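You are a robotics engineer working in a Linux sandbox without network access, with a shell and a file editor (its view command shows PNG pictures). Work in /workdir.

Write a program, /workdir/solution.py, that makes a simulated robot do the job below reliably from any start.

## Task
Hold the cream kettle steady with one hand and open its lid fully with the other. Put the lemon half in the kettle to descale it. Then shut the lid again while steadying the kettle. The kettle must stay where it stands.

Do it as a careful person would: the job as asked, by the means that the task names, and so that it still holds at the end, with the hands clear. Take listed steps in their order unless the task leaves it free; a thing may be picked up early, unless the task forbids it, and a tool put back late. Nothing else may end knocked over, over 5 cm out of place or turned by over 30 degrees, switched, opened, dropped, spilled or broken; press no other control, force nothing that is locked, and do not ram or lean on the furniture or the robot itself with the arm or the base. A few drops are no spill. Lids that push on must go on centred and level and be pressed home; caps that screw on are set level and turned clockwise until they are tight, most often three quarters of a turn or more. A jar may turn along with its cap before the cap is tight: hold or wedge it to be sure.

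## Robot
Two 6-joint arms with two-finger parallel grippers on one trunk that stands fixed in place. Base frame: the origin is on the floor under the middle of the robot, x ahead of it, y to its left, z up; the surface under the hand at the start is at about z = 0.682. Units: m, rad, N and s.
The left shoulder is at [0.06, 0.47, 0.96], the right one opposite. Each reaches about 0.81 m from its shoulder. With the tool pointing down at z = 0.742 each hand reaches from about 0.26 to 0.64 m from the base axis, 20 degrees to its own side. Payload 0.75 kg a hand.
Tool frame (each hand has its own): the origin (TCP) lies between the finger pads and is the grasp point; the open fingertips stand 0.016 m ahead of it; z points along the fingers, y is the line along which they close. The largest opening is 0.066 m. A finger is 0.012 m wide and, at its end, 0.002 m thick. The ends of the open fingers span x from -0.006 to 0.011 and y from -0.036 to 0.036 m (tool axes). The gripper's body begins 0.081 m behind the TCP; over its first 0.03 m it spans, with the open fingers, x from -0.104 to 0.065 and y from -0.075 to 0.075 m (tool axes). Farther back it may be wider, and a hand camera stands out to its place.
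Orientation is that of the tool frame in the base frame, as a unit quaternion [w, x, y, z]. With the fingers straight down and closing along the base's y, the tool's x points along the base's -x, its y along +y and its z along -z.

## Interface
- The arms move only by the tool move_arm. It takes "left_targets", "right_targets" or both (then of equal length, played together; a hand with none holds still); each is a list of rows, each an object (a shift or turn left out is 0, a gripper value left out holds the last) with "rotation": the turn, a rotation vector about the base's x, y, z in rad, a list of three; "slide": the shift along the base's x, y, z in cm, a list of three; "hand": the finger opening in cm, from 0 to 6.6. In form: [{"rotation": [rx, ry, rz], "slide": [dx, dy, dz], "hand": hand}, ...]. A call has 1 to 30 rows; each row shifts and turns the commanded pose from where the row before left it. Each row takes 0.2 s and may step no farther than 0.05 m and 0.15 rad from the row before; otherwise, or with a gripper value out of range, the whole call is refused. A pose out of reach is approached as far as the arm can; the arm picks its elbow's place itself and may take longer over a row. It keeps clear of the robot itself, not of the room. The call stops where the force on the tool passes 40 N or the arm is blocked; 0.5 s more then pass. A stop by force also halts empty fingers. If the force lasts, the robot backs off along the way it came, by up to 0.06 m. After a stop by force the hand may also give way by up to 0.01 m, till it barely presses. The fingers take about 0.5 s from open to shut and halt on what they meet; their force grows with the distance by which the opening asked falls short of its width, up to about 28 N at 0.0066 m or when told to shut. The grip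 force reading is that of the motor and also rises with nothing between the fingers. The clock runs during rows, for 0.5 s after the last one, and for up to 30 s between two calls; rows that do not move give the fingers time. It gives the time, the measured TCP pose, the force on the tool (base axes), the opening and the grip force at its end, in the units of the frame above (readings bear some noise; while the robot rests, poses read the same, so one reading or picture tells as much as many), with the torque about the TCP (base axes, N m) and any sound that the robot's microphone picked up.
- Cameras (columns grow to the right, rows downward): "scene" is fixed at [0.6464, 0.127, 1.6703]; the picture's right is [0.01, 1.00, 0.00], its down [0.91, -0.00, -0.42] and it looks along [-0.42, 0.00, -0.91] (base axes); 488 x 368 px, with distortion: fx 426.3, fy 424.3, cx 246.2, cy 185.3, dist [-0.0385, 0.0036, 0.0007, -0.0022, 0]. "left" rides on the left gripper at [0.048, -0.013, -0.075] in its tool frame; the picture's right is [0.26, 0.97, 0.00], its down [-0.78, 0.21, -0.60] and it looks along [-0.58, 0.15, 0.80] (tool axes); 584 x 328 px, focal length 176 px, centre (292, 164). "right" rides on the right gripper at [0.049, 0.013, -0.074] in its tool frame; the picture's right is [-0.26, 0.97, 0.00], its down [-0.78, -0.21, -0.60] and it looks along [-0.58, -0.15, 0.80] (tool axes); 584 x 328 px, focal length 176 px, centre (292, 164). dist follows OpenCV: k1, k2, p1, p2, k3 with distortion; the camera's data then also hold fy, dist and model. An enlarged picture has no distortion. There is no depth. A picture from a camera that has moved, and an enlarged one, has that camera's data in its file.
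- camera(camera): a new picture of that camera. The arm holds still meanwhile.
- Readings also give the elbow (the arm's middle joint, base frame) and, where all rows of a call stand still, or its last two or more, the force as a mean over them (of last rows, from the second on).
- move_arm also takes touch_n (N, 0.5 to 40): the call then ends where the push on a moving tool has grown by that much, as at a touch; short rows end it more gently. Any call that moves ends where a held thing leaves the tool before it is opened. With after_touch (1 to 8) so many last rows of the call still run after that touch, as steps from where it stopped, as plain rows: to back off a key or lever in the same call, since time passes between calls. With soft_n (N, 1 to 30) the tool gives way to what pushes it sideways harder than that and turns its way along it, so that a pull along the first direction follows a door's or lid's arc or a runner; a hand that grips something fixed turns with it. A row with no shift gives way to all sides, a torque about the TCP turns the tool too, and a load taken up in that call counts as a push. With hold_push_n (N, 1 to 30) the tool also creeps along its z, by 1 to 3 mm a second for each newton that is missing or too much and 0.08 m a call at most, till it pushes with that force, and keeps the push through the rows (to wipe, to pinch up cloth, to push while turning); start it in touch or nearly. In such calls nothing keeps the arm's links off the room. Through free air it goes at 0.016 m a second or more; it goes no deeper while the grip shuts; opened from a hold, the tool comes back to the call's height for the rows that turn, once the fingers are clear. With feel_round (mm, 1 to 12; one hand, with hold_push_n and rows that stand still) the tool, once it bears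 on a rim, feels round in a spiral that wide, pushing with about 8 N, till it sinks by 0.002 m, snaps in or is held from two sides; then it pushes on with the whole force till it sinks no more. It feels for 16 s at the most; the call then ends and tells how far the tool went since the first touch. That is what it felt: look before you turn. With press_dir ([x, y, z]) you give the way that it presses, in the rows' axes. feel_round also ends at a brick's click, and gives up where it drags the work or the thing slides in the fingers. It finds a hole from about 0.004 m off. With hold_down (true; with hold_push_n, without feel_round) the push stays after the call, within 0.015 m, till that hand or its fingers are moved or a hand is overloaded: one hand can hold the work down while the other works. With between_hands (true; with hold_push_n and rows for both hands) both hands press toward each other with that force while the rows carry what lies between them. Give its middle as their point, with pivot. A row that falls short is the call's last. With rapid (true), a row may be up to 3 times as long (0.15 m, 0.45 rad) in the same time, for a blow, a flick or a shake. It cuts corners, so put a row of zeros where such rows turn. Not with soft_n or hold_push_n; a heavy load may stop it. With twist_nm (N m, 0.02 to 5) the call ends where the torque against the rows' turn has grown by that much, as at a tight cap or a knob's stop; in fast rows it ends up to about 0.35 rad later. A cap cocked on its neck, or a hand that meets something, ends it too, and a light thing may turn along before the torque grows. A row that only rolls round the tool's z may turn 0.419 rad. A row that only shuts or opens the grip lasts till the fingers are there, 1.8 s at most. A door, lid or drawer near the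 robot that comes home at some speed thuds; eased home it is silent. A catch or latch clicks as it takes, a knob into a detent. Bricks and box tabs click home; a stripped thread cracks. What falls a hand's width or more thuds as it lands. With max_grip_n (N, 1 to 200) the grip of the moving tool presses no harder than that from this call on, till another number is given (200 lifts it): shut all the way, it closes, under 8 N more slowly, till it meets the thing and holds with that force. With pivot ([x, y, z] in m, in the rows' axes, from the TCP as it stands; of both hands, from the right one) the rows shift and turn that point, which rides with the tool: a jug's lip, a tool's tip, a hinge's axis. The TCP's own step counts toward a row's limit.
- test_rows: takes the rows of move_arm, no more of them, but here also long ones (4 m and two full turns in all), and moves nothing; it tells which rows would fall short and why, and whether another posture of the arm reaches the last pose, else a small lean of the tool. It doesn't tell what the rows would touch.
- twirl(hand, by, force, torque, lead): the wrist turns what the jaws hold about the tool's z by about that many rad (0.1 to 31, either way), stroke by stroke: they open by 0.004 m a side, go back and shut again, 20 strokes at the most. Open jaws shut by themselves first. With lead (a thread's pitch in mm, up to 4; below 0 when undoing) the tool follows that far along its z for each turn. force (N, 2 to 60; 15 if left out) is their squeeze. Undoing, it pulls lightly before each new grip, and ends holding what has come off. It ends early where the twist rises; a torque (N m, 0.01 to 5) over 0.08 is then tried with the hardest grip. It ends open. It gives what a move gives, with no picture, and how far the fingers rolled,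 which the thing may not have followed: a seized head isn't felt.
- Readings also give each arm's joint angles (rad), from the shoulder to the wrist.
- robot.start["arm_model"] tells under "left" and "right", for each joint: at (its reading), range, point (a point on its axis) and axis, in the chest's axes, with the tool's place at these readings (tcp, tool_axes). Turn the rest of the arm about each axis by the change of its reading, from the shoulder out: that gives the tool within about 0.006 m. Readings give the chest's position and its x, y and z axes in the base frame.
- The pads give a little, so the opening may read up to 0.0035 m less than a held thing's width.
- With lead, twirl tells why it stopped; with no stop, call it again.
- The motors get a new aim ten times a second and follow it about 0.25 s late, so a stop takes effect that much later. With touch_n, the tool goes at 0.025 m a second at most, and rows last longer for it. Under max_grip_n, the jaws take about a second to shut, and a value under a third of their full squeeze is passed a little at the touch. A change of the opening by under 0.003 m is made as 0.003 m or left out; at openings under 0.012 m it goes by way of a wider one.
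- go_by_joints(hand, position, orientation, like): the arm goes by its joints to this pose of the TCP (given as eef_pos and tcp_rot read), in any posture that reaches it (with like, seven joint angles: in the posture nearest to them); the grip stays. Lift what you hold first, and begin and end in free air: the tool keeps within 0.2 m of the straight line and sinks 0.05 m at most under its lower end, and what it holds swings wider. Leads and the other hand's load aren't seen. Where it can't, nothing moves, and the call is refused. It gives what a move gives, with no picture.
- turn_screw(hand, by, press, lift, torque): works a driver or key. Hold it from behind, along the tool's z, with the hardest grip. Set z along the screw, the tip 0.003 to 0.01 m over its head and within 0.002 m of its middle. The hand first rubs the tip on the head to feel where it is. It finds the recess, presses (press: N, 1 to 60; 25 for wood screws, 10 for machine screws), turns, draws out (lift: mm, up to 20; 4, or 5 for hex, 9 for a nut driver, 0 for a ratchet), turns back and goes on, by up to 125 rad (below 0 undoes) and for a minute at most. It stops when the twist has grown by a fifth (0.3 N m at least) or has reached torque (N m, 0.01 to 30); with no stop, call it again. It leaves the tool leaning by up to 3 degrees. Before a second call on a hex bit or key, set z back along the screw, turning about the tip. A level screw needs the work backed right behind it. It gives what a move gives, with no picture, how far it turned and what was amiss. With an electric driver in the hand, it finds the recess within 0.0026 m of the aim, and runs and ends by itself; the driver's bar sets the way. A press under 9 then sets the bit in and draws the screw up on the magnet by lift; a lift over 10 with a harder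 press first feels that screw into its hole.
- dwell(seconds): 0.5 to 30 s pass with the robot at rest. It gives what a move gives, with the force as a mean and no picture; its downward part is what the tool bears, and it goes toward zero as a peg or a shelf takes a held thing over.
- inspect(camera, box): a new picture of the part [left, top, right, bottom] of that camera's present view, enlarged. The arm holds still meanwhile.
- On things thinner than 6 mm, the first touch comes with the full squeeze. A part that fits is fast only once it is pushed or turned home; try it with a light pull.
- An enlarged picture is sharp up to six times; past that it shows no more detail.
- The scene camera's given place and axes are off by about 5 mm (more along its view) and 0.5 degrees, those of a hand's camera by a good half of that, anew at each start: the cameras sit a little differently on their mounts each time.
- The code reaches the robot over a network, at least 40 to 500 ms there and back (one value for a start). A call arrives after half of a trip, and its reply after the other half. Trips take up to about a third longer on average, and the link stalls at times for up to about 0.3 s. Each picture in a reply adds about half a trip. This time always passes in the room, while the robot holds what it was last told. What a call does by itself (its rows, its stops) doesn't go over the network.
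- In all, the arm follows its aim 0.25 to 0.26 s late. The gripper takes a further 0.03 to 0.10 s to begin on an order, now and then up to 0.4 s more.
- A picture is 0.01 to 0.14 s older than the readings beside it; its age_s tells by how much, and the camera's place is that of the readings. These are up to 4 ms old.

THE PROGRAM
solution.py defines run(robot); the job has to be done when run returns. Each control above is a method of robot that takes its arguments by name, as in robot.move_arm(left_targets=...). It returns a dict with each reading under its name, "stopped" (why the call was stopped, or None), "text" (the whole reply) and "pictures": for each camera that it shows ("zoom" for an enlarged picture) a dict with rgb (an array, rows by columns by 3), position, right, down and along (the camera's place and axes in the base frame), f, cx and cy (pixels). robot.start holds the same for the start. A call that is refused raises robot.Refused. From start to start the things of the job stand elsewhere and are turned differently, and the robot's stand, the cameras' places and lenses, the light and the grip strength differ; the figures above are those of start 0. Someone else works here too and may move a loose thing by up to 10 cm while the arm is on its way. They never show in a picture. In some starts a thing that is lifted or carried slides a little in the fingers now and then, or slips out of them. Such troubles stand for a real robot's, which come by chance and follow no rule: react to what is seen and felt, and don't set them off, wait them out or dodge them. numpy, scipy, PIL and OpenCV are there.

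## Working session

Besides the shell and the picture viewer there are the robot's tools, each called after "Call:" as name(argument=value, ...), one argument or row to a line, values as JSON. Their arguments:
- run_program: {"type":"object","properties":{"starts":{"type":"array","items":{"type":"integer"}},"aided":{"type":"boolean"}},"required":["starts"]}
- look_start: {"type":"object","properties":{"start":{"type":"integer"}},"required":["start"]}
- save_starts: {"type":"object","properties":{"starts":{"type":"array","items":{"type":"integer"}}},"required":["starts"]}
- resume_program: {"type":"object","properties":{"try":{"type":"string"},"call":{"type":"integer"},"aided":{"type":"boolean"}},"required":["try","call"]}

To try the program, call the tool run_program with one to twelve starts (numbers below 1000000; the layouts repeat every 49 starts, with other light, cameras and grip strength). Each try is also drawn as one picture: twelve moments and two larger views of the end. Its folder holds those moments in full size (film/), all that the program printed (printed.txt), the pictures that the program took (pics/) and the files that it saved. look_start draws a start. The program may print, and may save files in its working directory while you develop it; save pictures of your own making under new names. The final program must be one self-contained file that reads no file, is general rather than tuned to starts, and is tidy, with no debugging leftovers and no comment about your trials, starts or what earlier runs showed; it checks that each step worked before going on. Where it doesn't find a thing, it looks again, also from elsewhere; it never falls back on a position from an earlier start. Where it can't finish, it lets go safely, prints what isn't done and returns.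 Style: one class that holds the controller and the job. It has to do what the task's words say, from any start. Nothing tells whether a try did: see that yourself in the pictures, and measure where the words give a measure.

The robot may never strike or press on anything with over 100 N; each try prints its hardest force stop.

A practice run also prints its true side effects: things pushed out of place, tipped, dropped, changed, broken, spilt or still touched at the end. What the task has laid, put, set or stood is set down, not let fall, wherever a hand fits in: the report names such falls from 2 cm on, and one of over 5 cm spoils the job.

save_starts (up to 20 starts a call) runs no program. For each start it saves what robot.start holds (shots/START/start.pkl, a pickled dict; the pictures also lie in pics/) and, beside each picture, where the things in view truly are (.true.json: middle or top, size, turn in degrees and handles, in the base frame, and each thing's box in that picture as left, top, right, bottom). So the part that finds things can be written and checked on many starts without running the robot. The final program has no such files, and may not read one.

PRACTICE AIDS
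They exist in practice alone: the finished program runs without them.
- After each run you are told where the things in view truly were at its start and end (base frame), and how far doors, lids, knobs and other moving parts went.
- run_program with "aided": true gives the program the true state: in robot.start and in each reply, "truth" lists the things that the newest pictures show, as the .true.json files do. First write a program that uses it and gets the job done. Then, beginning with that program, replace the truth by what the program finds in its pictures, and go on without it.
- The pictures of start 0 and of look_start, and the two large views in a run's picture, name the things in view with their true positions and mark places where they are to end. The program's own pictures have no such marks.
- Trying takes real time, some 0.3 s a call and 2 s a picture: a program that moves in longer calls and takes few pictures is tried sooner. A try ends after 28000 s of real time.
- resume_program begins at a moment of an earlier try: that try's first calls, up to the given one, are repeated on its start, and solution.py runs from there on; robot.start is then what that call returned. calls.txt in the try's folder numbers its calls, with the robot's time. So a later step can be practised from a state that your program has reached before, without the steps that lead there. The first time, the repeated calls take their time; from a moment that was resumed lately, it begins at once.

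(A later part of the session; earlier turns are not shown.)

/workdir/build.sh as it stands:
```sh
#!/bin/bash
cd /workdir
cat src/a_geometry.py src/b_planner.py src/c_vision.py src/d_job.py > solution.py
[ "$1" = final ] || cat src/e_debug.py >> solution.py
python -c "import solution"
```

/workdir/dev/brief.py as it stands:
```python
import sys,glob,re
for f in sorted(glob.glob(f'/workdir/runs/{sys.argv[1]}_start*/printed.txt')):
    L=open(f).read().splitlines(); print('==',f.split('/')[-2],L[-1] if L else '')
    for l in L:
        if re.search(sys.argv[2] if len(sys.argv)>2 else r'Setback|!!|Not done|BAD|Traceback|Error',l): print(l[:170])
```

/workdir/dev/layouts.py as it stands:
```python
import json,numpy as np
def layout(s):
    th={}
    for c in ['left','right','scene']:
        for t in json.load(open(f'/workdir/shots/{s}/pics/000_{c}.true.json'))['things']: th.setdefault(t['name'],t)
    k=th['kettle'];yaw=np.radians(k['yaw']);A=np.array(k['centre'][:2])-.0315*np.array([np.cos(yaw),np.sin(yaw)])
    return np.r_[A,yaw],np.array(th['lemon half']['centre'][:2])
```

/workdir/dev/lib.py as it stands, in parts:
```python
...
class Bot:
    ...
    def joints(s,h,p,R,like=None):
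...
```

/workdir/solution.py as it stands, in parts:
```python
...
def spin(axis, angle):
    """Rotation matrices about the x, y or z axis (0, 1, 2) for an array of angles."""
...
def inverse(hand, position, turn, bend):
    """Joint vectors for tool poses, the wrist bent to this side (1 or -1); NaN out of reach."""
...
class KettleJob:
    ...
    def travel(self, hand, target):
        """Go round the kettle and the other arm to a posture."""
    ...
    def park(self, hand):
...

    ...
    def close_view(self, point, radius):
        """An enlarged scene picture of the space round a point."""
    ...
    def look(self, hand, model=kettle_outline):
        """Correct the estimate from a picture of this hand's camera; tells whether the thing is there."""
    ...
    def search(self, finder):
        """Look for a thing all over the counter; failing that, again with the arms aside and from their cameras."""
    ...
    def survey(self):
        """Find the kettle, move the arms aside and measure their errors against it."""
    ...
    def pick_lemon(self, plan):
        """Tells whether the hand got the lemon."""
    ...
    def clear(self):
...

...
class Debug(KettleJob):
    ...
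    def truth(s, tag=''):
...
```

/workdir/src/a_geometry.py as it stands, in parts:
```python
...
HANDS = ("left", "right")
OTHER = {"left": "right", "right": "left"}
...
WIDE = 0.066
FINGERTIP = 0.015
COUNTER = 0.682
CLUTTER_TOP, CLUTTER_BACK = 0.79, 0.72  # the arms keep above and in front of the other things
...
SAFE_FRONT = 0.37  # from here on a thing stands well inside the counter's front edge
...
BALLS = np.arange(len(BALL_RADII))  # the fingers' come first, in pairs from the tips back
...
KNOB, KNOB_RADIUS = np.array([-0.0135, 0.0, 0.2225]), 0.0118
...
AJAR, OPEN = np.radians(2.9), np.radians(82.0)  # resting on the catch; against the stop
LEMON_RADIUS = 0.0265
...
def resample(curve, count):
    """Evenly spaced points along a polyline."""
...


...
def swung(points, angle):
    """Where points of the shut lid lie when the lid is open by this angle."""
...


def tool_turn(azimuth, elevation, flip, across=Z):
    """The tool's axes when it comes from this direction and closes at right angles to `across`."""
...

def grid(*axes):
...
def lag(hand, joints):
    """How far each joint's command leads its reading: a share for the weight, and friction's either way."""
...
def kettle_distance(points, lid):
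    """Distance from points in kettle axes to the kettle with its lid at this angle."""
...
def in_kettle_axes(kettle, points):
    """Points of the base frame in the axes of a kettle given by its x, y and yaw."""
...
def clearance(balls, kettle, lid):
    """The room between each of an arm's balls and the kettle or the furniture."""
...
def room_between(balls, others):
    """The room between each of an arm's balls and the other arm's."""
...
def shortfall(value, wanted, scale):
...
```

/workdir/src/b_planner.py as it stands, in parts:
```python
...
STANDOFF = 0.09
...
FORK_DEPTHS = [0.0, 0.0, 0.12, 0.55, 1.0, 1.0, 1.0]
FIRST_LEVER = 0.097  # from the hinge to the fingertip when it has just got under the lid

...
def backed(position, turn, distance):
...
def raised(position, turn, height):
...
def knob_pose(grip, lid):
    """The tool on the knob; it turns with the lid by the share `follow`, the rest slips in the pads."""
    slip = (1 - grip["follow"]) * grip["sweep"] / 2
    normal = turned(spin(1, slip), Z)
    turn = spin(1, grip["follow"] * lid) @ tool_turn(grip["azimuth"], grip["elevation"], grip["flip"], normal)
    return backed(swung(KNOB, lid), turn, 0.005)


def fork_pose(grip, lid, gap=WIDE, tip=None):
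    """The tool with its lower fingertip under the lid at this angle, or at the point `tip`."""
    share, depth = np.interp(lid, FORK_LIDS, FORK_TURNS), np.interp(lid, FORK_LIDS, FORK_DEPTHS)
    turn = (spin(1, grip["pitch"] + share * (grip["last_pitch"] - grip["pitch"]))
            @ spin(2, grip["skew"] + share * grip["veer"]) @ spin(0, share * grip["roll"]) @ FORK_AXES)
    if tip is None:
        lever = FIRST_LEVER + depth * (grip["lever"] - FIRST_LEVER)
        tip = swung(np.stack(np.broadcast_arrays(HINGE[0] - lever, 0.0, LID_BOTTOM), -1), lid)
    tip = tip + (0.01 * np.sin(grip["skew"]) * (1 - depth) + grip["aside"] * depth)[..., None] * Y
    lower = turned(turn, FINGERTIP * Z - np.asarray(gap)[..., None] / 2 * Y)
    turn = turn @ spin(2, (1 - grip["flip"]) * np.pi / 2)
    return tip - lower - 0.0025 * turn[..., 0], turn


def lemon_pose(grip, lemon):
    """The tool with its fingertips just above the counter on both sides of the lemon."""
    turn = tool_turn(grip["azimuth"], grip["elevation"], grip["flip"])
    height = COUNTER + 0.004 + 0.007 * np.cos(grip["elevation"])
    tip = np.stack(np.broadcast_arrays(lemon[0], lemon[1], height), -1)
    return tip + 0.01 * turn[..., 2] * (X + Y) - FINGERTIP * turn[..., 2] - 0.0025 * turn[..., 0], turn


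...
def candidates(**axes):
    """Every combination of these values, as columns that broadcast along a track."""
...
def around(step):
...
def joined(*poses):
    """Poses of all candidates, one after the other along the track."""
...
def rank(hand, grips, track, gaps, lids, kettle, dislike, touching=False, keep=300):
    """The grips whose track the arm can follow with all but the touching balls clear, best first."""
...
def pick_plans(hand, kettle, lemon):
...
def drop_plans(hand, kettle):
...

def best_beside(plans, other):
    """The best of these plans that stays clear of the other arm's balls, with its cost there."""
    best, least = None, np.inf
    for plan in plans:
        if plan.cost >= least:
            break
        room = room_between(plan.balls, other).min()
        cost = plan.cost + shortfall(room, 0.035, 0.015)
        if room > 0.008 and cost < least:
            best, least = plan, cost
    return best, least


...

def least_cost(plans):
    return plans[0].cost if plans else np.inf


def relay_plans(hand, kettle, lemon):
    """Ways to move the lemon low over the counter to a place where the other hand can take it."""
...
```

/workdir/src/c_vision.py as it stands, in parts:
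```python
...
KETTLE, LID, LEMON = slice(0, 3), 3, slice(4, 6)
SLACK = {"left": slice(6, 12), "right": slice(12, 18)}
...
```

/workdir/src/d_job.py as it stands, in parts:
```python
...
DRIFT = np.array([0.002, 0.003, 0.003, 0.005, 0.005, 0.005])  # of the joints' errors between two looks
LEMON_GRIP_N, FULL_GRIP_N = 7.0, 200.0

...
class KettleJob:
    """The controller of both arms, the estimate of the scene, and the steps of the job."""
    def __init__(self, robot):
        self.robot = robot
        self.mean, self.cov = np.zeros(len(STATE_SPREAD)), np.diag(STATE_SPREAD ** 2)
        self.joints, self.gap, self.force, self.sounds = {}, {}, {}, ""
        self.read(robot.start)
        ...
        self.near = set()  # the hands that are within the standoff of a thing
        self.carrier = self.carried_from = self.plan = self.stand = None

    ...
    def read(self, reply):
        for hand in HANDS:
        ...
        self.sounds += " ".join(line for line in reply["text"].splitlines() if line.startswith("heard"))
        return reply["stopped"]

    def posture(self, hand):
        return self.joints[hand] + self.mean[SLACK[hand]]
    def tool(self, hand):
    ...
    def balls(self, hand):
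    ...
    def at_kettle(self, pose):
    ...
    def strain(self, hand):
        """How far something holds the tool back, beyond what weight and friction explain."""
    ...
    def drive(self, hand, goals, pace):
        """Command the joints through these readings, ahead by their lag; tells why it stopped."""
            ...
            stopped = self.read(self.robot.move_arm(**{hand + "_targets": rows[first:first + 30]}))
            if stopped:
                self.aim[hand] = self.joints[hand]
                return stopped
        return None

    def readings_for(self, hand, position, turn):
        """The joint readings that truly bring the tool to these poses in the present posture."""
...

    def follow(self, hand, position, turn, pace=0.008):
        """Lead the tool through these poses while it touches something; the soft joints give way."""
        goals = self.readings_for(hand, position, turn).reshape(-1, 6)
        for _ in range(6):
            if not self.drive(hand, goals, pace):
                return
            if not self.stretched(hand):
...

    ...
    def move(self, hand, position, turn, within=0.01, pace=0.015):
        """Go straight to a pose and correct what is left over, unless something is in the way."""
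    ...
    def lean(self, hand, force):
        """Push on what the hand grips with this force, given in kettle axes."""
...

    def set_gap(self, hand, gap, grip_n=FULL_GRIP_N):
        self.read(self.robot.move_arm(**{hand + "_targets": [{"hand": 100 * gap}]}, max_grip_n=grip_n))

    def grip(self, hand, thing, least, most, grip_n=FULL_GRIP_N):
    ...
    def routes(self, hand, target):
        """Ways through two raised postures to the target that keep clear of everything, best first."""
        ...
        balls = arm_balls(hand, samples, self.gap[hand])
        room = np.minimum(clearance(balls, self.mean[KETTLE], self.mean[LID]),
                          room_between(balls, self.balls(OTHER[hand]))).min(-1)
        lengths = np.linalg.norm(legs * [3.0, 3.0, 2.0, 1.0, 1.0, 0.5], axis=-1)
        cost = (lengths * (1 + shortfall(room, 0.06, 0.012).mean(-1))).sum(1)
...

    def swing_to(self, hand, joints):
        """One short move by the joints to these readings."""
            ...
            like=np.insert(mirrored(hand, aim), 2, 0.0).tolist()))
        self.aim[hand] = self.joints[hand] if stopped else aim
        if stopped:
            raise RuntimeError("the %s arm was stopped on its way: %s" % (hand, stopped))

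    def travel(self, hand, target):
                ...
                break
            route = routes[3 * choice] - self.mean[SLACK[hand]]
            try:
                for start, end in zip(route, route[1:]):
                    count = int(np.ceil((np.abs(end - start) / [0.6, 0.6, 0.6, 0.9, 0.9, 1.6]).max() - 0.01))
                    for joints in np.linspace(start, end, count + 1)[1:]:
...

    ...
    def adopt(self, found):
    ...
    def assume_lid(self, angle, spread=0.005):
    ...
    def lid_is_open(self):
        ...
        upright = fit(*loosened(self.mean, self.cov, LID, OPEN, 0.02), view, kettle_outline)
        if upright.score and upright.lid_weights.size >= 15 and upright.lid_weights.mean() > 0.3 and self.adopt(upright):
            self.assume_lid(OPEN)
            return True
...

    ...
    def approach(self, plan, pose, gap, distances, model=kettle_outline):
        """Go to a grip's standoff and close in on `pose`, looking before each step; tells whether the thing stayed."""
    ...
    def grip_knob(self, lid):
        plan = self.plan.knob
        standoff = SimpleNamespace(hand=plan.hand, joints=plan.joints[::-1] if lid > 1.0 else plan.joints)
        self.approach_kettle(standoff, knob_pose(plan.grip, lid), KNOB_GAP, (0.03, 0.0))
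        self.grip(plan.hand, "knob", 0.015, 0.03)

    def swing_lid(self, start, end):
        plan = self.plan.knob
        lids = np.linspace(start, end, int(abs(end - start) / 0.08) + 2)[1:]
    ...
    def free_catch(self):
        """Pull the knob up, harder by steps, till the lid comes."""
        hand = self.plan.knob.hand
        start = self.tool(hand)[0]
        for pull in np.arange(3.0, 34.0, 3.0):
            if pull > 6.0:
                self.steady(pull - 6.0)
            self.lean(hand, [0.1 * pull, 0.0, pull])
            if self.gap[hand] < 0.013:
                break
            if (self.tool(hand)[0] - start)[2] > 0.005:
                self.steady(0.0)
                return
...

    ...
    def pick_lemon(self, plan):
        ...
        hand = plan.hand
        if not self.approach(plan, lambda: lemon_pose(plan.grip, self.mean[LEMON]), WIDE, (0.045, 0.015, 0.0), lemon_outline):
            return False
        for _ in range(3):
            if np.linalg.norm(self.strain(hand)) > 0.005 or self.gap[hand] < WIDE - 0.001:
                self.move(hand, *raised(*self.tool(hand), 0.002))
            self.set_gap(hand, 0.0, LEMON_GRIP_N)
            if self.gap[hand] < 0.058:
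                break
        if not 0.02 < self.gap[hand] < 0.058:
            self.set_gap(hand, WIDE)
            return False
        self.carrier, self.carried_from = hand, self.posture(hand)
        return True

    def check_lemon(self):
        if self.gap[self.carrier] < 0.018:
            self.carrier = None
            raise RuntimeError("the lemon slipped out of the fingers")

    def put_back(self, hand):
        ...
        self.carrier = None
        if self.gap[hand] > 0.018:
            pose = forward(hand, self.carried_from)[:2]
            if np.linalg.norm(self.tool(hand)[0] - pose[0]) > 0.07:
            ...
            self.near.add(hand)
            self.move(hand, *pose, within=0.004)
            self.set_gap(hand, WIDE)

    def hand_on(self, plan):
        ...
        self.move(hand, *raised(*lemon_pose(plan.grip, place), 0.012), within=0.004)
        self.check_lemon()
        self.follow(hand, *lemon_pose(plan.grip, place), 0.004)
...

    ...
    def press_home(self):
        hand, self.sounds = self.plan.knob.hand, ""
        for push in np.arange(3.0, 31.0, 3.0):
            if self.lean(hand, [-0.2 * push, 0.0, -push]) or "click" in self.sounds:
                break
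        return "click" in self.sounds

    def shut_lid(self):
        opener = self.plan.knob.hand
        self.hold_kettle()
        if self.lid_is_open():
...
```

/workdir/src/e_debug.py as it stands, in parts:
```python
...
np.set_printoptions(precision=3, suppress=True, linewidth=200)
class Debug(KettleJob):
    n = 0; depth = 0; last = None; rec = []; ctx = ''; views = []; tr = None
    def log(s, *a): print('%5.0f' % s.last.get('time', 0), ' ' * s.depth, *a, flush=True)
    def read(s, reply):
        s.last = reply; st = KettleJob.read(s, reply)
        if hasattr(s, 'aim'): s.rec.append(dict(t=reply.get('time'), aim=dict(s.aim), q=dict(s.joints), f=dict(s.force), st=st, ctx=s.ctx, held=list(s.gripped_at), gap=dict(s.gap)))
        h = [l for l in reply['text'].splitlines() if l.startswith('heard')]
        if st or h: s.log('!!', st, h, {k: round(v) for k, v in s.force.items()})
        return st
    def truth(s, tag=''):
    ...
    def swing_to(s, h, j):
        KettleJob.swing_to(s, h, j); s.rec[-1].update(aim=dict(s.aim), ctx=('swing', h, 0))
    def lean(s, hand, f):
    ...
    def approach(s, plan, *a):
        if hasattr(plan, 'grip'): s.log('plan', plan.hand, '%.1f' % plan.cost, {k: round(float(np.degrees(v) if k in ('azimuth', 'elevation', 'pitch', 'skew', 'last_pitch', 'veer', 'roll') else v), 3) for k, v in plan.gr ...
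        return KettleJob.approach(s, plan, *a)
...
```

View /tmp/m.png

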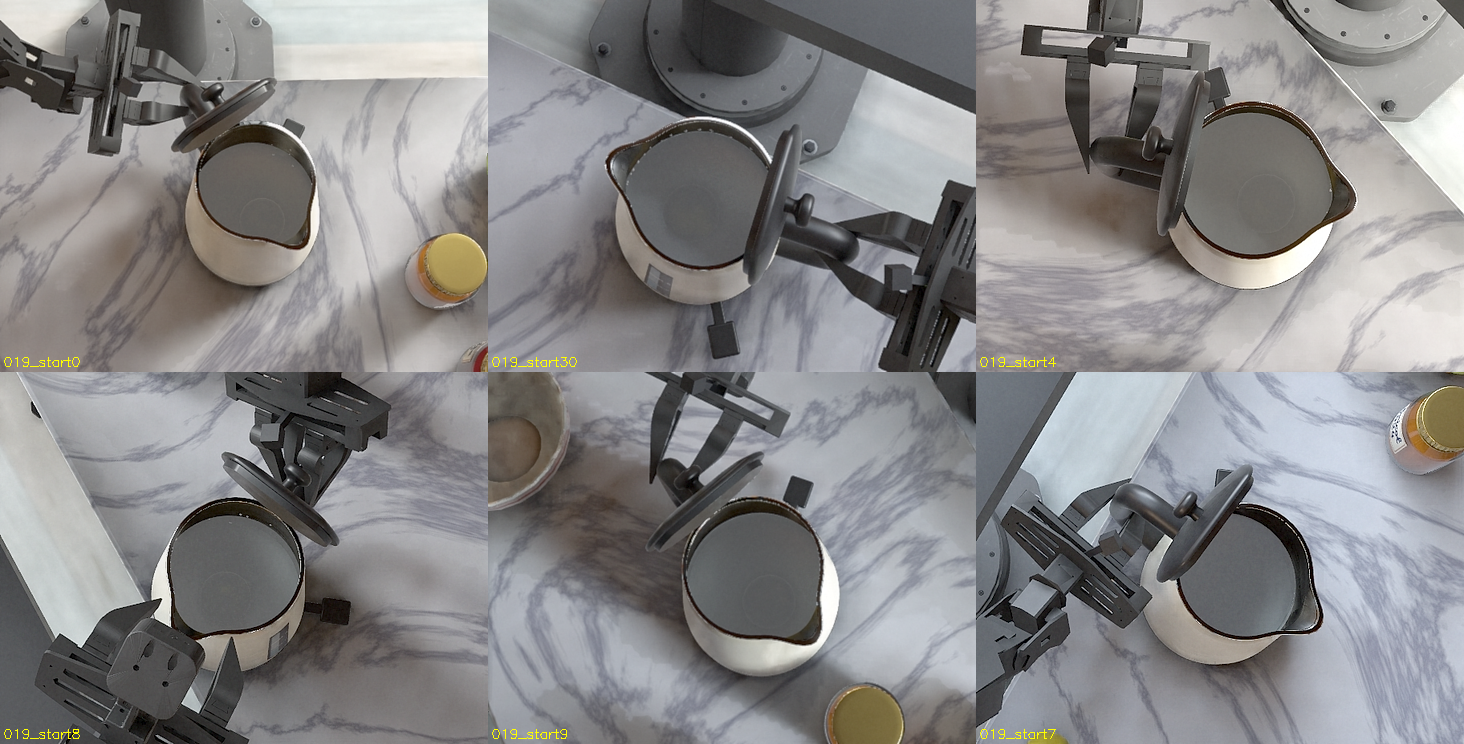

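```bash
cd /workdir && grep -h "heard" runs/019_*/printed.txt | cut -c1-60 | awk '{$1="";print}' | sort | uniq -c; cp -r src src_019 && python - <<'E'
import re
def sub(f,a,b,n=1):
    s=open(f).read(); assert s.count(a)>=1,(f,a); assert n==0 or s.count(a)==n,(f,a,s.count(a)); open(f,'w').write(s.replace(a,b))
B,C,D,E_='src/b_planner.py','src/c_vision.py','src/d_job.py','src/e_debug.py'
sub(B,'''    return backed(swung(KNOB, lid), turn, 0.005)''','''    return backed(swung(KNOB - 0.002 * Z, lid) - PAD_MIDDLE * turn[..., 0], turn, 0.005)''')
sub(B,'''return tip - lower - 0.0025 * turn[..., 0], turn''','''return tip - lower - PAD_MIDDLE * turn[..., 0], turn''')
sub('src/a_geometry.py','FINGERTIP = 0.015\n','FINGERTIP, PAD_MIDDLE = 0.015, 0.0025  # along the tool\'s z and x\n')
sub(B,'''    """The tool with its fingertips just above the counter on both sides of the lemon."""
    turn = tool_turn(grip["azimuth"], grip["elevation"], grip["flip"])
    height = COUNTER + 0.004 + 0.007 * np.cos(grip["elevation"])
    tip = np.stack(np.broadcast_arrays(lemon[0], lemon[1], height), -1)
    return tip + 0.01 * turn[..., 2] * (X + Y) - FINGERTIP * turn[..., 2] - 0.0025 * turn[..., 0], turn''',
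'''    """The tool with its fingertips on the counter on both sides of the lemon."""
    turn = tool_turn(grip["azimuth"], grip["elevation"], grip["flip"])
    height = COUNTER + 0.001 + 0.005 * np.cos(grip["elevation"])
    tip = np.stack(np.broadcast_arrays(lemon[0], lemon[1], height), -1)
    return tip + 0.009 * turn[..., 2] * (X + Y) - FINGERTIP * turn[..., 2] - PAD_MIDDLE * turn[..., 0], turn''')
sub(B,'''def best_beside(plans, other):
    """The best of these plans that stays clear of the other arm's balls, with its cost there."""
    best, least = None, np.inf
    for plan in plans:
        if plan.cost >= least:
            break
        room = room_between(plan.balls, other).min()
        cost = plan.cost + shortfall(room, 0.035, 0.015)
        if room > 0.008 and cost < least:
            best, least = plan, cost
    return best, least
''','''def cost_beside(plan, other):
    """A plan's cost while the other arm's balls are there."""
    room = np.inf if other is None else room_between(plan.balls, other).min()
    return plan.cost + shortfall(room, 0.035, 0.015) if room > 0.008 else np.inf


def best_beside(plans, other):
    best, least = None, np.inf
    for plan in plans:
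        if plan.cost >= least:
            break
        cost = cost_beside(plan, other)
        if cost < least:
            best, least = plan, cost
    return best, least


def best_carry(picks, drops, other=None):
    """The cost, pick and drop that go best together: the wrist turns little between them and stays bent."""
    if not picks or not drops:
        return np.inf, None, None
    starts, ends = (np.array([plan.joints[0, 3:] for plan in plans]) for plans in (picks, drops))
    costs = np.add.outer(*([cost_beside(plan, other) for plan in plans] for plans in (picks, drops)))
    costs = np.where(np.outer(starts[:, 1], ends[:, 1]) > 0, costs + 0.4 * cdist(starts, ends), np.inf)
    pick, drop = np.unravel_index(costs.argmin(), costs.shape)
    return costs[pick, drop], picks[pick], drops[drop]
''')
s=open(B).read();i=s.index('def least_cost')
s=s[:i]+'''def relay_plans(hand, kettle, lemon, drops):
    """Ways to move the lemon low over the counter to a place from which the other hand can make these drops."""
    xs, ys = SAFE_FRONT + 0.03 * np.arange(4), -0.09 + 0.03 * np.arange(7)
    places = np.stack(grid(xs, ys), 1)
    room = kettle_distance(in_kettle_axes(kettle, np.c_[places, np.full(len(places), COUNTER + LEMON_RADIUS)]), OPEN)
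    taking = np.array([best_carry(pick_plans(OTHER[hand], kettle, place), drops)[0] for place in places])
    grips = candidates(place=np.flatnonzero((room > 0.06) & np.isfinite(taking)), azimuth=around(15),
                       elevation=np.radians([50, 60, 70, 82]), flip=[1, -1])
    grips["x"], grips["y"] = np.moveaxis(places[grips["place"]], -1, 0)
    share = np.linspace(0.0, 1.0, 6)
    way = lemon_pose(grips, [lemon[0] + share * (grips["x"] - lemon[0]), lemon[1] + share * (grips["y"] - lemon[1])])
    track = joined(backed(*lemon_pose(grips, lemon), STANDOFF), way,
                   backed(*lemon_pose(grips, [grips["x"], grips["y"]]), STANDOFF))
    dislike = taking[grips["place"]] + shortfall(grips["elevation"], 1.1, 0.3) + 0.5 * (grips["flip"] < 0)
    return rank(hand, grips, track, WIDE, OPEN, kettle, dislike + RELAY_COST, BALLS < 10, 20)


def plan_lemon(kettle, lemon, holder, holder_balls):
    """Which hand takes the lemon where, and whether the hand on the handle may stay there."""
    picks = {hand: pick_plans(hand, kettle, lemon) for hand in HANDS}
    drops = {hand: drop_plans(hand, kettle) for hand in HANDS}
    options = [best_carry(picks[hand], drops[hand]) + (False,) for hand in HANDS]
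    if holder:
        cost, pick, drop = best_carry(picks[OTHER[holder]], drops[OTHER[holder]], holder_balls)
        options.append((cost - 2.0, pick, drop, True))
    for hand in HANDS:
        others = drops[OTHER[hand]]
        if picks[hand] and others and others[0].cost + RELAY_COST < min(option[0] for option in options):
            options += [(relay.cost, relay, None, False) for relay in relay_plans(hand, kettle, lemon, others)[:1]]
    cost, pick, drop, holding = min(options, key=lambda option: option[0])
    return SimpleNamespace(pick=pick, drop=drop, holding=holding) if np.isfinite(cost) else None

'''
open(B,'w').write(s)
sub(B,'''FIRST_LEVER = 0.097''','''RELAY_COST = 5.0
FIRST_LEVER = 0.097''')

sub(D,'''        return reply["stopped"]

''','''        stopped = reply["stopped"]
        if stopped:
            self.aim = {hand: joints + lag(hand, joints)[0] for hand, joints in self.joints.items()}
        if stopped and "left the tool" in stopped:
            self.lose_hold("left" if "(left" in stopped else "right")
        return stopped

    def lose_hold(self, hand):
        self.gripped_at.pop(hand, None)
        if hand == self.carrier:
            self.carrier = None
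        raise RuntimeError("the %s hand lost its hold" % hand)

''')
sub(D,'''            if stopped:
                self.aim[hand] = self.joints[hand]
                return stopped''','''            if stopped:
                return stopped''')
sub(D,'''    def follow(self, hand, position, turn, pace=0.008):
        """Lead the tool through these poses while it touches something; the soft joints give way."""
        goals = self.readings_for(hand, position, turn).reshape(-1, 6)
        for _ in range(6):''','''    def follow(self, hand, position, turn, pace=0.008):
        """Lead the tool through these poses; where it touches something, the soft joints give way."""
        self.drive_through(hand, self.readings_for(hand, position, turn).reshape(-1, 6), pace)

    def drive_through(self, hand, goals, pace):
        for _ in range(6):''')
sub(D,'''        room = np.minimum(clearance(balls, self.mean[KETTLE], self.mean[LID]),
                          room_between(balls, self.balls(OTHER[hand]))).min(-1)
''','''        room = np.minimum(clearance(balls, self.mean[KETTLE], self.mean[LID]), room_between(balls, self.balls(OTHER[hand])))
        room = (room - LEMON_RADIUS * (BALLS < 2) * (hand == self.carrier)).min(-1)
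''')
sub(D,'''        self.aim[hand] = self.joints[hand] if stopped else aim
        if stopped:
            raise RuntimeError("the %s arm was stopped on its way: %s" % (hand, stopped))
''','''        if stopped:
            raise RuntimeError("the %s arm was stopped on its way" % hand)
        self.aim[hand] = aim
''')
sub(D,'''            route = routes[3 * choice] - self.mean[SLACK[hand]]
            try:''','''            route = routes[3 * choice] - self.mean[SLACK[hand]]
            if hand == self.carrier:
                return self.drive_through(hand, resample(route, 13)[1:], 0.025)
            try:''')
sub(D,'''        if upright.score and upright.lid_weights.size >= 15 and upright.lid_weights.mean() > 0.3 and self.adopt(upright):
            self.assume_lid(OPEN)''','''        if upright.score > 0.27 and upright.lid_weights.size >= 15 and upright.lid_weights.mean() > 0.19:
            self.adopt(upright)
            self.assume_lid(OPEN)''')
sub(D,'''        plan = self.plan.knob
        lids = np.linspace(start, end, int(abs(end - start) / 0.08) + 2)[1:]
        self.follow(plan.hand, *self.at_kettle(knob_pose(plan.grip, lids)))
        self.gripped_at[plan.hand] = self.joints[plan.hand]
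        if self.gap[plan.hand] < 0.013:
            raise RuntimeError("the knob slipped out of the fingers")
''','''        """Lead the lid by its knob, a stretch at a time."""
        plan = self.plan.knob
        lids = np.linspace(start, end, int(abs(end - start) / 0.08) + 2)[1:]
        for stretch in np.array_split(lids, 1 + len(lids) // 5):
            self.follow(plan.hand, *self.at_kettle(knob_pose(plan.grip, stretch)))
            self.gripped_at[plan.hand] = self.joints[plan.hand]
            if self.gap[plan.hand] < 0.013:
                self.lose_hold(plan.hand)
            if np.linalg.norm(self.strain(plan.hand)) > 0.015:
                raise RuntimeError("the lid does not follow its knob")
''')
sub(D,'''        if not self.approach(plan, lambda: lemon_pose(plan.grip, self.mean[LEMON]), WIDE, (0.045, 0.015, 0.0), lemon_outline):
            return False
        for _ in range(3):
            if np.linalg.norm(self.strain(hand)) > 0.005 or self.gap[hand] < WIDE - 0.001:
                self.move(hand, *raised(*self.tool(hand), 0.002))
            self.set_gap(hand, 0.0, LEMON_GRIP_N)
            if self.gap[hand] < 0.058:
                break
        if not 0.02 < self.gap[hand] < 0.058:
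            self.set_gap(hand, WIDE)
            return False
        self.carrier, self.carried_from = hand, self.posture(hand)
        return True

    def check_lemon(self):
        if self.gap[self.carrier] < 0.018:
            self.carrier = None
            raise RuntimeError("the lemon slipped out of the fingers")
''','''        if not self.approach(plan, lambda: raised(*lemon_pose(plan.grip, self.mean[LEMON]), 0.006), WIDE,
                             (0.04, 0.01, 0.0), lemon_outline):
            return False
        for depth, least in ((0.003, 0.0505), (0.006, 0.0495), (0.009, 0.045)):
            self.follow(hand, *raised(*lemon_pose(plan.grip, self.mean[LEMON]), -depth), 0.004)
            self.ease(hand)
            self.set_gap(hand, 0.0, LEMON_GRIP_N)
            if least < self.gap[hand] < 0.058:
                self.carrier, self.carried_from = hand, self.posture(hand)
                return True
            missed = self.gap[hand] < 0.04
            self.set_gap(hand, WIDE)
            if missed:
                break
        return False

    def check_lemon(self, hand):
        if self.gap[hand] < 0.018:
            self.lose_hold(hand)
''')
sub(D,'self.check_lemon()','self.check_lemon(hand)',0)
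sub(D,'''    def set_gap(self''','''    def ease(self, hand):
        """Stop pushing, and leave the arm where it is."""
        self.drive(hand, [self.joints[hand]], 0.004)

    def set_gap(self''')
sub(D,'''            self.move(hand, *pose, within=0.004)
            self.set_gap(hand, WIDE)''','''            self.move(hand, *raised(*pose, 0.005), within=0.004)
            self.follow(hand, *pose, 0.004)
            self.set_gap(hand, WIDE)''')
sub(D,'''        self.carrier = None
        if self.gap[hand] > 0.018:
            pose''','''        if self.gap[hand] > 0.018:
            pose''')
sub(D,'''            self.follow(hand, *pose, 0.004)
            self.set_gap(hand, WIDE)''','''            self.follow(hand, *pose, 0.004)
            self.set_gap(hand, WIDE)
        self.carrier = None''')
sub(D,'''        hand, self.sounds = self.plan.knob.hand, ""
        for push in np.arange(3.0, 31.0, 3.0):
            if self.lean(hand, [-0.2 * push, 0.0, -push]) or "click" in self.sounds:
                break
        return "click" in self.sounds

    def shut_lid(self):
        opener = self.plan.knob.hand
''','''        hand = self.plan.knob.hand
        for push in np.arange(4.0, 35.0, 3.0):
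            if self.lean(hand, [-0.2 * push, 0.0, -push]) or "click" in self.sounds:
                break
        self.gripped_at[hand] = self.joints[hand]
        return "click" in self.sounds

    def shut_lid(self):
        opener, self.sounds = self.plan.knob.hand, ""
''')
sub(D,'self.plan = self.stand = None','self.plan = None')
sub(D,'LEMON_GRIP_N, FULL_GRIP_N = 7.0, 200.0','LEMON_GRIP_N, FULL_GRIP_N = 14.0, 200.0')

sub(E_,'''    def log(s, *a): print('%5.0f' % s.last.get('time', 0), ' ' * s.depth, *a, flush=True)
    def read(s, reply):
        s.last = reply; st = KettleJob.read(s, reply)
        if hasattr(s, 'aim'): s.rec.append(dict(t=reply.get('time'), aim=dict(s.aim), q=dict(s.joints), f=dict(s.force), st=st, ctx=s.ctx, held=list(s.gripped_at), gap=dict(s.gap)))
        h = [l for l in reply['text'].splitlines() if l.startswith('heard')]
        if st or h: s.log('!!', st, h, {k: round(v) for k, v in s.force.items()})
        return st''','''    def log(s, *a): _print('%5.0f' % s.last.get('time', 0), ' ' * s.depth, *a, flush=True, file=_LOG)
    def read(s, reply):
        s.last = reply; st = reply['stopped']
        h = [l for l in reply['text'].splitlines() if l.startswith('heard')]
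        if st or h: s.log('!!', (st or '')[:75], h, {k: round(float(np.linalg.norm(reply[k + '_ft_force']))) for k in HANDS})
        try: return KettleJob.read(s, reply)
        finally:
            if hasattr(s, 'gripped_at'): s.rec.append(dict(t=reply.get('time'), aim=dict(s.aim), q=dict(s.joints), f=dict(s.force), st=st, ctx=s.ctx, held=list(s.gripped_at), gap=dict(s.gap), fv={k: (reply[k + '_ft_force'], reply[k + '_wrist_torque']) for k in HANDS}))''')
sub(E_,'''class Debug(KettleJob):''','''_LOG = open('log.txt', 'w'); _print = print
def print(*a): _print(*a); _print(*a, file=_LOG, flush=True)
class Debug(KettleJob):''')
sub(E_,'''        KettleJob.swing_to(s, h, j); s.rec[-1].update(aim=dict(s.aim), ctx=('swing', h, 0))''','''        try: KettleJob.swing_to(s, h, j)
        except s.robot.Refused as e: s.log('!! refused', s.joints[h], j, str(e)[:200]); raise
        s.rec[-1].update(aim=dict(s.aim), ctx=('swing', h, 0))''')
sub(E_,'''        if hasattr(plan, 'grip'): s.log''','''        if not hasattr(plan, 'grip'): s.log('knob', {k: round(float(v), 2) for k, v in s.plan.knob.grip.items()})
        if hasattr(plan, 'grip'): s.log''')
E
sed -i 's/printed.txt/log.txt/' dev/brief.py; cat dev/plans.py; ./build.sh
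```

```text
      1  !! None ['heard: click'] {'left': 14, 'right': 18}
      1  !! None ['heard: click'] {'left': 14, 'right': 19}
      1  !! None ['heard: click'] {'left': 19, 'right': 14}
      1  !! None ['heard: click'] {'left': 21, 'right': 13}
      1  !! None ['heard: click'] {'left': 29, 'right': 13}
      2  !! stopped (right hand): the held thing left the too
      1  !! stopped (right hand): the held thing left the tool
from off import *
def g(p):
    if p is None: return '-'
    d=np.linalg.norm(forward(p.hand,p.joints)[3]-SHOULDER[p.hand],axis=1).max()
    return p.hand[0].upper()+'%.1f['%p.cost+','.join(f'{np.degrees(v):.0f}' if k in('azimuth','elevation','pitch','skew','last_pitch','veer','roll') else f'{v*1000:.0f}' if k in('lever','aside','gap','height','ahead','shy') else f'{v:g}' for k,v in p.grip.items() if k!='sweep')+']%.0f'%(d*1000)
L=sorted(range(49),key=lambda s:layout(s)[0][2]) if len(sys.argv)<2 else map(int,sys.argv[1:])
for s in L:
    k,l=layout(s);t=time.time();P=plan_lid(k);t=time.time()-t;o=f'{s} {np.degrees(k[2]):.0f} '
    if P: o+=f'{P.cost:.1f} H {g(P.hold)} K {g(P.knob)} F {g(P.fork)}'
    for h in HANDS:
        a=pick_plans(h,k,l);b=drop_plans(h,k);o+=' |%.0f %.0f'%(least_cost(a),least_cost(b))
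    print(o.replace('inf','-'),flush=True)
print(t)
```

```bash
cd /workdir && cat > dev/exp_lemon.py <<'E'

def run(robot):
    global LEMON_GRIP_N
    d = Debug(robot)
    try:
        d.survey(); d.assume_lid(0.0)
        for n, (force, el) in enumerate(((9., .9), (14., 1.5), (200., 1.1))):
            try:
                LEMON_GRIP_N = force
                d.search(search_lemon)
                plans = pick_plans('right', d.mean[KETTLE], d.mean[LEMON])
                p = min(plans, key=lambda p: p.cost + 30 * abs(p.grip['elevation'] - el))
                if not d.pick_lemon(p): d.park('right'); continue
                h = 'right'
                d.move(h, *raised(*d.tool(h), 0.06)); d.log('G', d.gap[h], d.last['right_grasp_force'])
                P, T = d.tool(h)
                for a in (0.5, -0.3, 0):
                    d.move(h, P + [0, -0.02 * (a != 0), 0.06 * (a != 0)], T @ spin(1, a * np.sign(d.joints[h][4]) * -np.cos(d.joints[h][5])) @ spin(2, a), pace=0.03); d.log('G', d.gap[h], d.last['right_grasp_force'])
                d.truth('shaken')
                if n < 2:
                    d.park(h)
                else:
                    tgt = inverse(h, np.array([0.42, -0.17, 0.80]), tool_turn(np.radians(230), np.radians(10), 1), np.sign(d.joints[h][4]))
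                    tgt[5] += 2.8 * -np.sign(tgt[5])
                    d.travel(h, tgt); d.truth('turned'); d.set_gap(h, WIDE); d.carrier = None; d.read(robot.dwell(seconds=2)); d.near.clear(); d.park(h); d.truth('dropped')
                    d.search(search_lemon)
                    plans = pick_plans('right', d.mean[KETTLE], d.tr['lemon half']['centre'][:2])
                    d.travel(h, plans[0].joints[0]); d.look(h, lemon_outline); d.close_view(np.array(d.tr['lemon half']['centre']), .08); d.park(h)
            except RuntimeError as e:
                print('ERR', e); d.clear()
    finally:
        _p.dump(d.rec, open('rec.pkl', 'wb')); _p.dump(d.views, open('views.pkl', 'wb'))
E
./build.sh && cat dev/exp_lemon.py >> solution.py && python -c "import solution" && python - <<'E'
import sys;sys.path.insert(0,'/workdir/dev')
from layouts import *
print([(s,*np.round(layout(s)[1],2).tolist(),*np.round(layout(s)[0][:2],2).tolist()) for s in (1,6,7,30,9,8,3,5)])
E
```

```text
[(1, 0.4, -0.26, 0.44, 0.08), (6, 0.43, -0.09, 0.47, 0.22), (7, 0.34, -0.12, 0.4, 0.12), (30, 0.34, -0.1, 0.35, 0.09), (9, 0.44, -0.12, 0.55, 0.16), (8, 0.44, -0.06, 0.35, 0.11), (3, 0.3, -0.18, 0.51, 0.1), (5, 0.55, -0.18, 0.47, 0.01)]
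```

Call:
run_program(
  starts=[1,6,7,30],
  aided=true,
)

```text
start 1: the program ran to its end; ended at 97 s after 73 calls; force stops 4, the hardest at 49 N; side effects: lemon half broken; picture: runs/020_start1/film.png
truly, at the start (base frame, m): kettle middle [0.472, 0.083, 0.78], turned 3.0 degrees; kettle lid middle [0.444, 0.083, 0.881], turned to -0.0 degrees (shut 0.0, open 82.0); lemon half middle [0.399, -0.261, 0.695], turned 134.0 degrees; lid middle [0.57, 0.265, 0.777], turned -81.0 degrees; kettle switch middle [0.501, -0.012, 0.704], turned to -0.0 degrees (shut 0.0, open 14.0)
truly, at the end (base frame, m): kettle middle [0.472, 0.083, 0.78], turned 3.0 degrees; kettle lid middle [0.444, 0.083, 0.881], turned to -0.0 degrees (shut 0.0, open 82.0); lemon half middle [0.404, -0.264, 0.695], turned 134.0 degrees
truly, parts that move: kettle lid turns from 0 (shut) to 82 (open) degrees: -0 at the start, -0 to -0 on the way, -0 at the end; kettle switch turns from 0 (shut) to 14 (open) degrees: -0 at the start, -0 to -0 on the way, -0 at the end; igniter button slides from 0 (shut) to 4 (open) mm: -0 at the start, -0 to -0 on the way, -0 at the end
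ERR the right arm was stopped
ERR the right arm was stopped
ERR the right arm was stopped

start 6: the program ran to its end; ended at 114 s after 85 calls; force stops 1, the hardest at 40 N; side effects: none; picture: runs/020_start6/film.png
truly, at the start (base frame, m): kettle middle [0.47, 0.189, 0.78], turned -89.0 degrees; kettle lid middle [0.471, 0.217, 0.881], turned to -0.0 degrees (shut 0.0, open 82.0); lemon half middle [0.428, -0.087, 0.695], turned 0.0 degrees; kettle switch middle [0.374, 0.164, 0.704], turned to -0.0 degrees (shut 0.0, open 14.0); lid middle [0.57, 0.365, 0.777], turned -81.0 degrees
truly, at the end (base frame, m): kettle middle [0.47, 0.189, 0.78], turned -89.0 degrees; kettle lid middle [0.471, 0.217, 0.881], turned to -0.0 degrees (shut 0.0, open 82.0); lemon half middle [0.442, -0.161, 0.695], turned 1.0 degrees; lid middle [0.57, 0.365, 0.777], turned -81.0 degrees
truly, parts that move: kettle lid turns from 0 (shut) to 82 (open) degrees: -0 at the start, -0 to -0 on the way, -0 at the end; kettle switch turns from 0 (shut) to 14 (open) degrees: -0 at the start, -0 to -0 on the way, -0 at the end
ERR the right arm was stopped

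start 7: the program ran to its end; ended at 84 s after 70 calls; force stops 2, the hardest at 40 N; side effects: none; picture: runs/020_start7/film.png
truly, at the start (base frame, m): kettle middle [0.372, 0.121, 0.78], turned 173.0 degrees; kettle lid middle [0.4, 0.117, 0.881], turned to -0.0 degrees (shut 0.0, open 82.0); lemon half middle [0.343, -0.124, 0.695], turned -176.0 degrees; kettle switch middle [0.36, 0.22, 0.704], turned to -0.0 degrees (shut 0.0, open 14.0); lid middle [0.52, 0.365, 0.777], turned -81.0 degrees; apricot jam jar middle [0.52, 0.365, 0.731], turned -81.0 degrees
truly, at the end (base frame, m): kettle middle [0.372, 0.121, 0.78], turned 173.0 degrees; kettle lid middle [0.4, 0.117, 0.881], turned to -0.0 degrees (shut 0.0, open 82.0); lemon half middle [0.319, -0.168, 0.695], turned 177.0 degrees; lid middle [0.52, 0.365, 0.777], turned -81.0 degrees; apricot jam jar middle [0.52, 0.365, 0.731], turned -81.0 degrees; slice of bread middle [0.449, 0.56, 0.694]
truly, parts that move: kettle lid turns from 0 (shut) to 82 (open) degrees: -0 at the start, -0 to -0 on the way, -0 at the end; kettle switch turns from 0 (shut) to 14 (open) degrees: -0 at the start, -0 to -0 on the way, -0 at the end; igniter button slides from 0 (shut) to 4 (open) mm: -0 at the start, -0 to -0 on the way, -0 at the end; left ring knob turns from 0 (shut) to 160 (open) degrees: 0 at the start, 0 to 0 on the way, 0 at the end; match box lid turns from 0 (shut) to 88 (open) degrees: -0 at the start, -0 to -0 on the way, -0 at the end
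ERR the right arm was stopped
ERR the right arm was stopped

start 30: the program ran to its end; ended at 106 s after 84 calls; force stops 2, the hardest at 40 N; side effects: none; picture: runs/020_start30/film.png
truly, at the start (base frame, m): kettle middle [0.35, 0.117, 0.78], turned 97.0 degrees; kettle lid middle [0.353, 0.089, 0.881], turned to -0.0 degrees (shut 0.0, open 82.0); lemon half middle [0.341, -0.104, 0.695], turned -149.0 degrees; lid middle [0.52, 0.315, 0.777], turned -81.0 degrees; kettle switch middle [0.443, 0.153, 0.704], turned to -0.0 degrees (shut 0.0, open 14.0); apricot jam jar middle [0.52, 0.315, 0.731], turned -81.0 degrees
truly, at the end (base frame, m): kettle middle [0.35, 0.117, 0.78], turned 97.0 degrees; kettle lid middle [0.353, 0.089, 0.881], turned to -0.0 degrees (shut 0.0, open 82.0); lemon half middle [0.316, -0.135, 0.695], turned -170.0 degrees; lid middle [0.52, 0.315, 0.777], turned -81.0 degrees; slice of bread middle [0.449, 0.51, 0.694]; bread tray middle [0.45, 0.58, 0.704], turned -90.0 degrees; toaster browning dial middle [0.573, 0.54, 0.751], turned to 90.0 degrees (shut 0.0, open 180.0)
truly, parts that move: kettle lid turns from 0 (shut) to 82 (open) degrees: -0 at the start, -0 to -0 on the way, -0 at the end; kettle switch turns from 0 (shut) to 14 (open) degrees: -0 at the start, -0 to -0 on the way, -0 at the end; toaster browning dial turns from 0 (shut) to 180 (open) degrees: 90 at the start, 90 to 90 on the way, 90 at the end; igniter button slides from 0 (shut) to 4 (open) mm: -0 at the start, -0 to -0 on the way, -0 at the end; left ring knob turns from 0 (shut) to 160 (open) degrees: 0 at the start, 0 to 0 on the way, 0 at the end; match box lid turns from 0 (shut) to 88 (open) degrees: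 -0 at the start, -0 to -0 on the way, -0 at the end
ERR the right hand lost its hold
ERR the right arm was stopped
ERR the right arm was stopped
```

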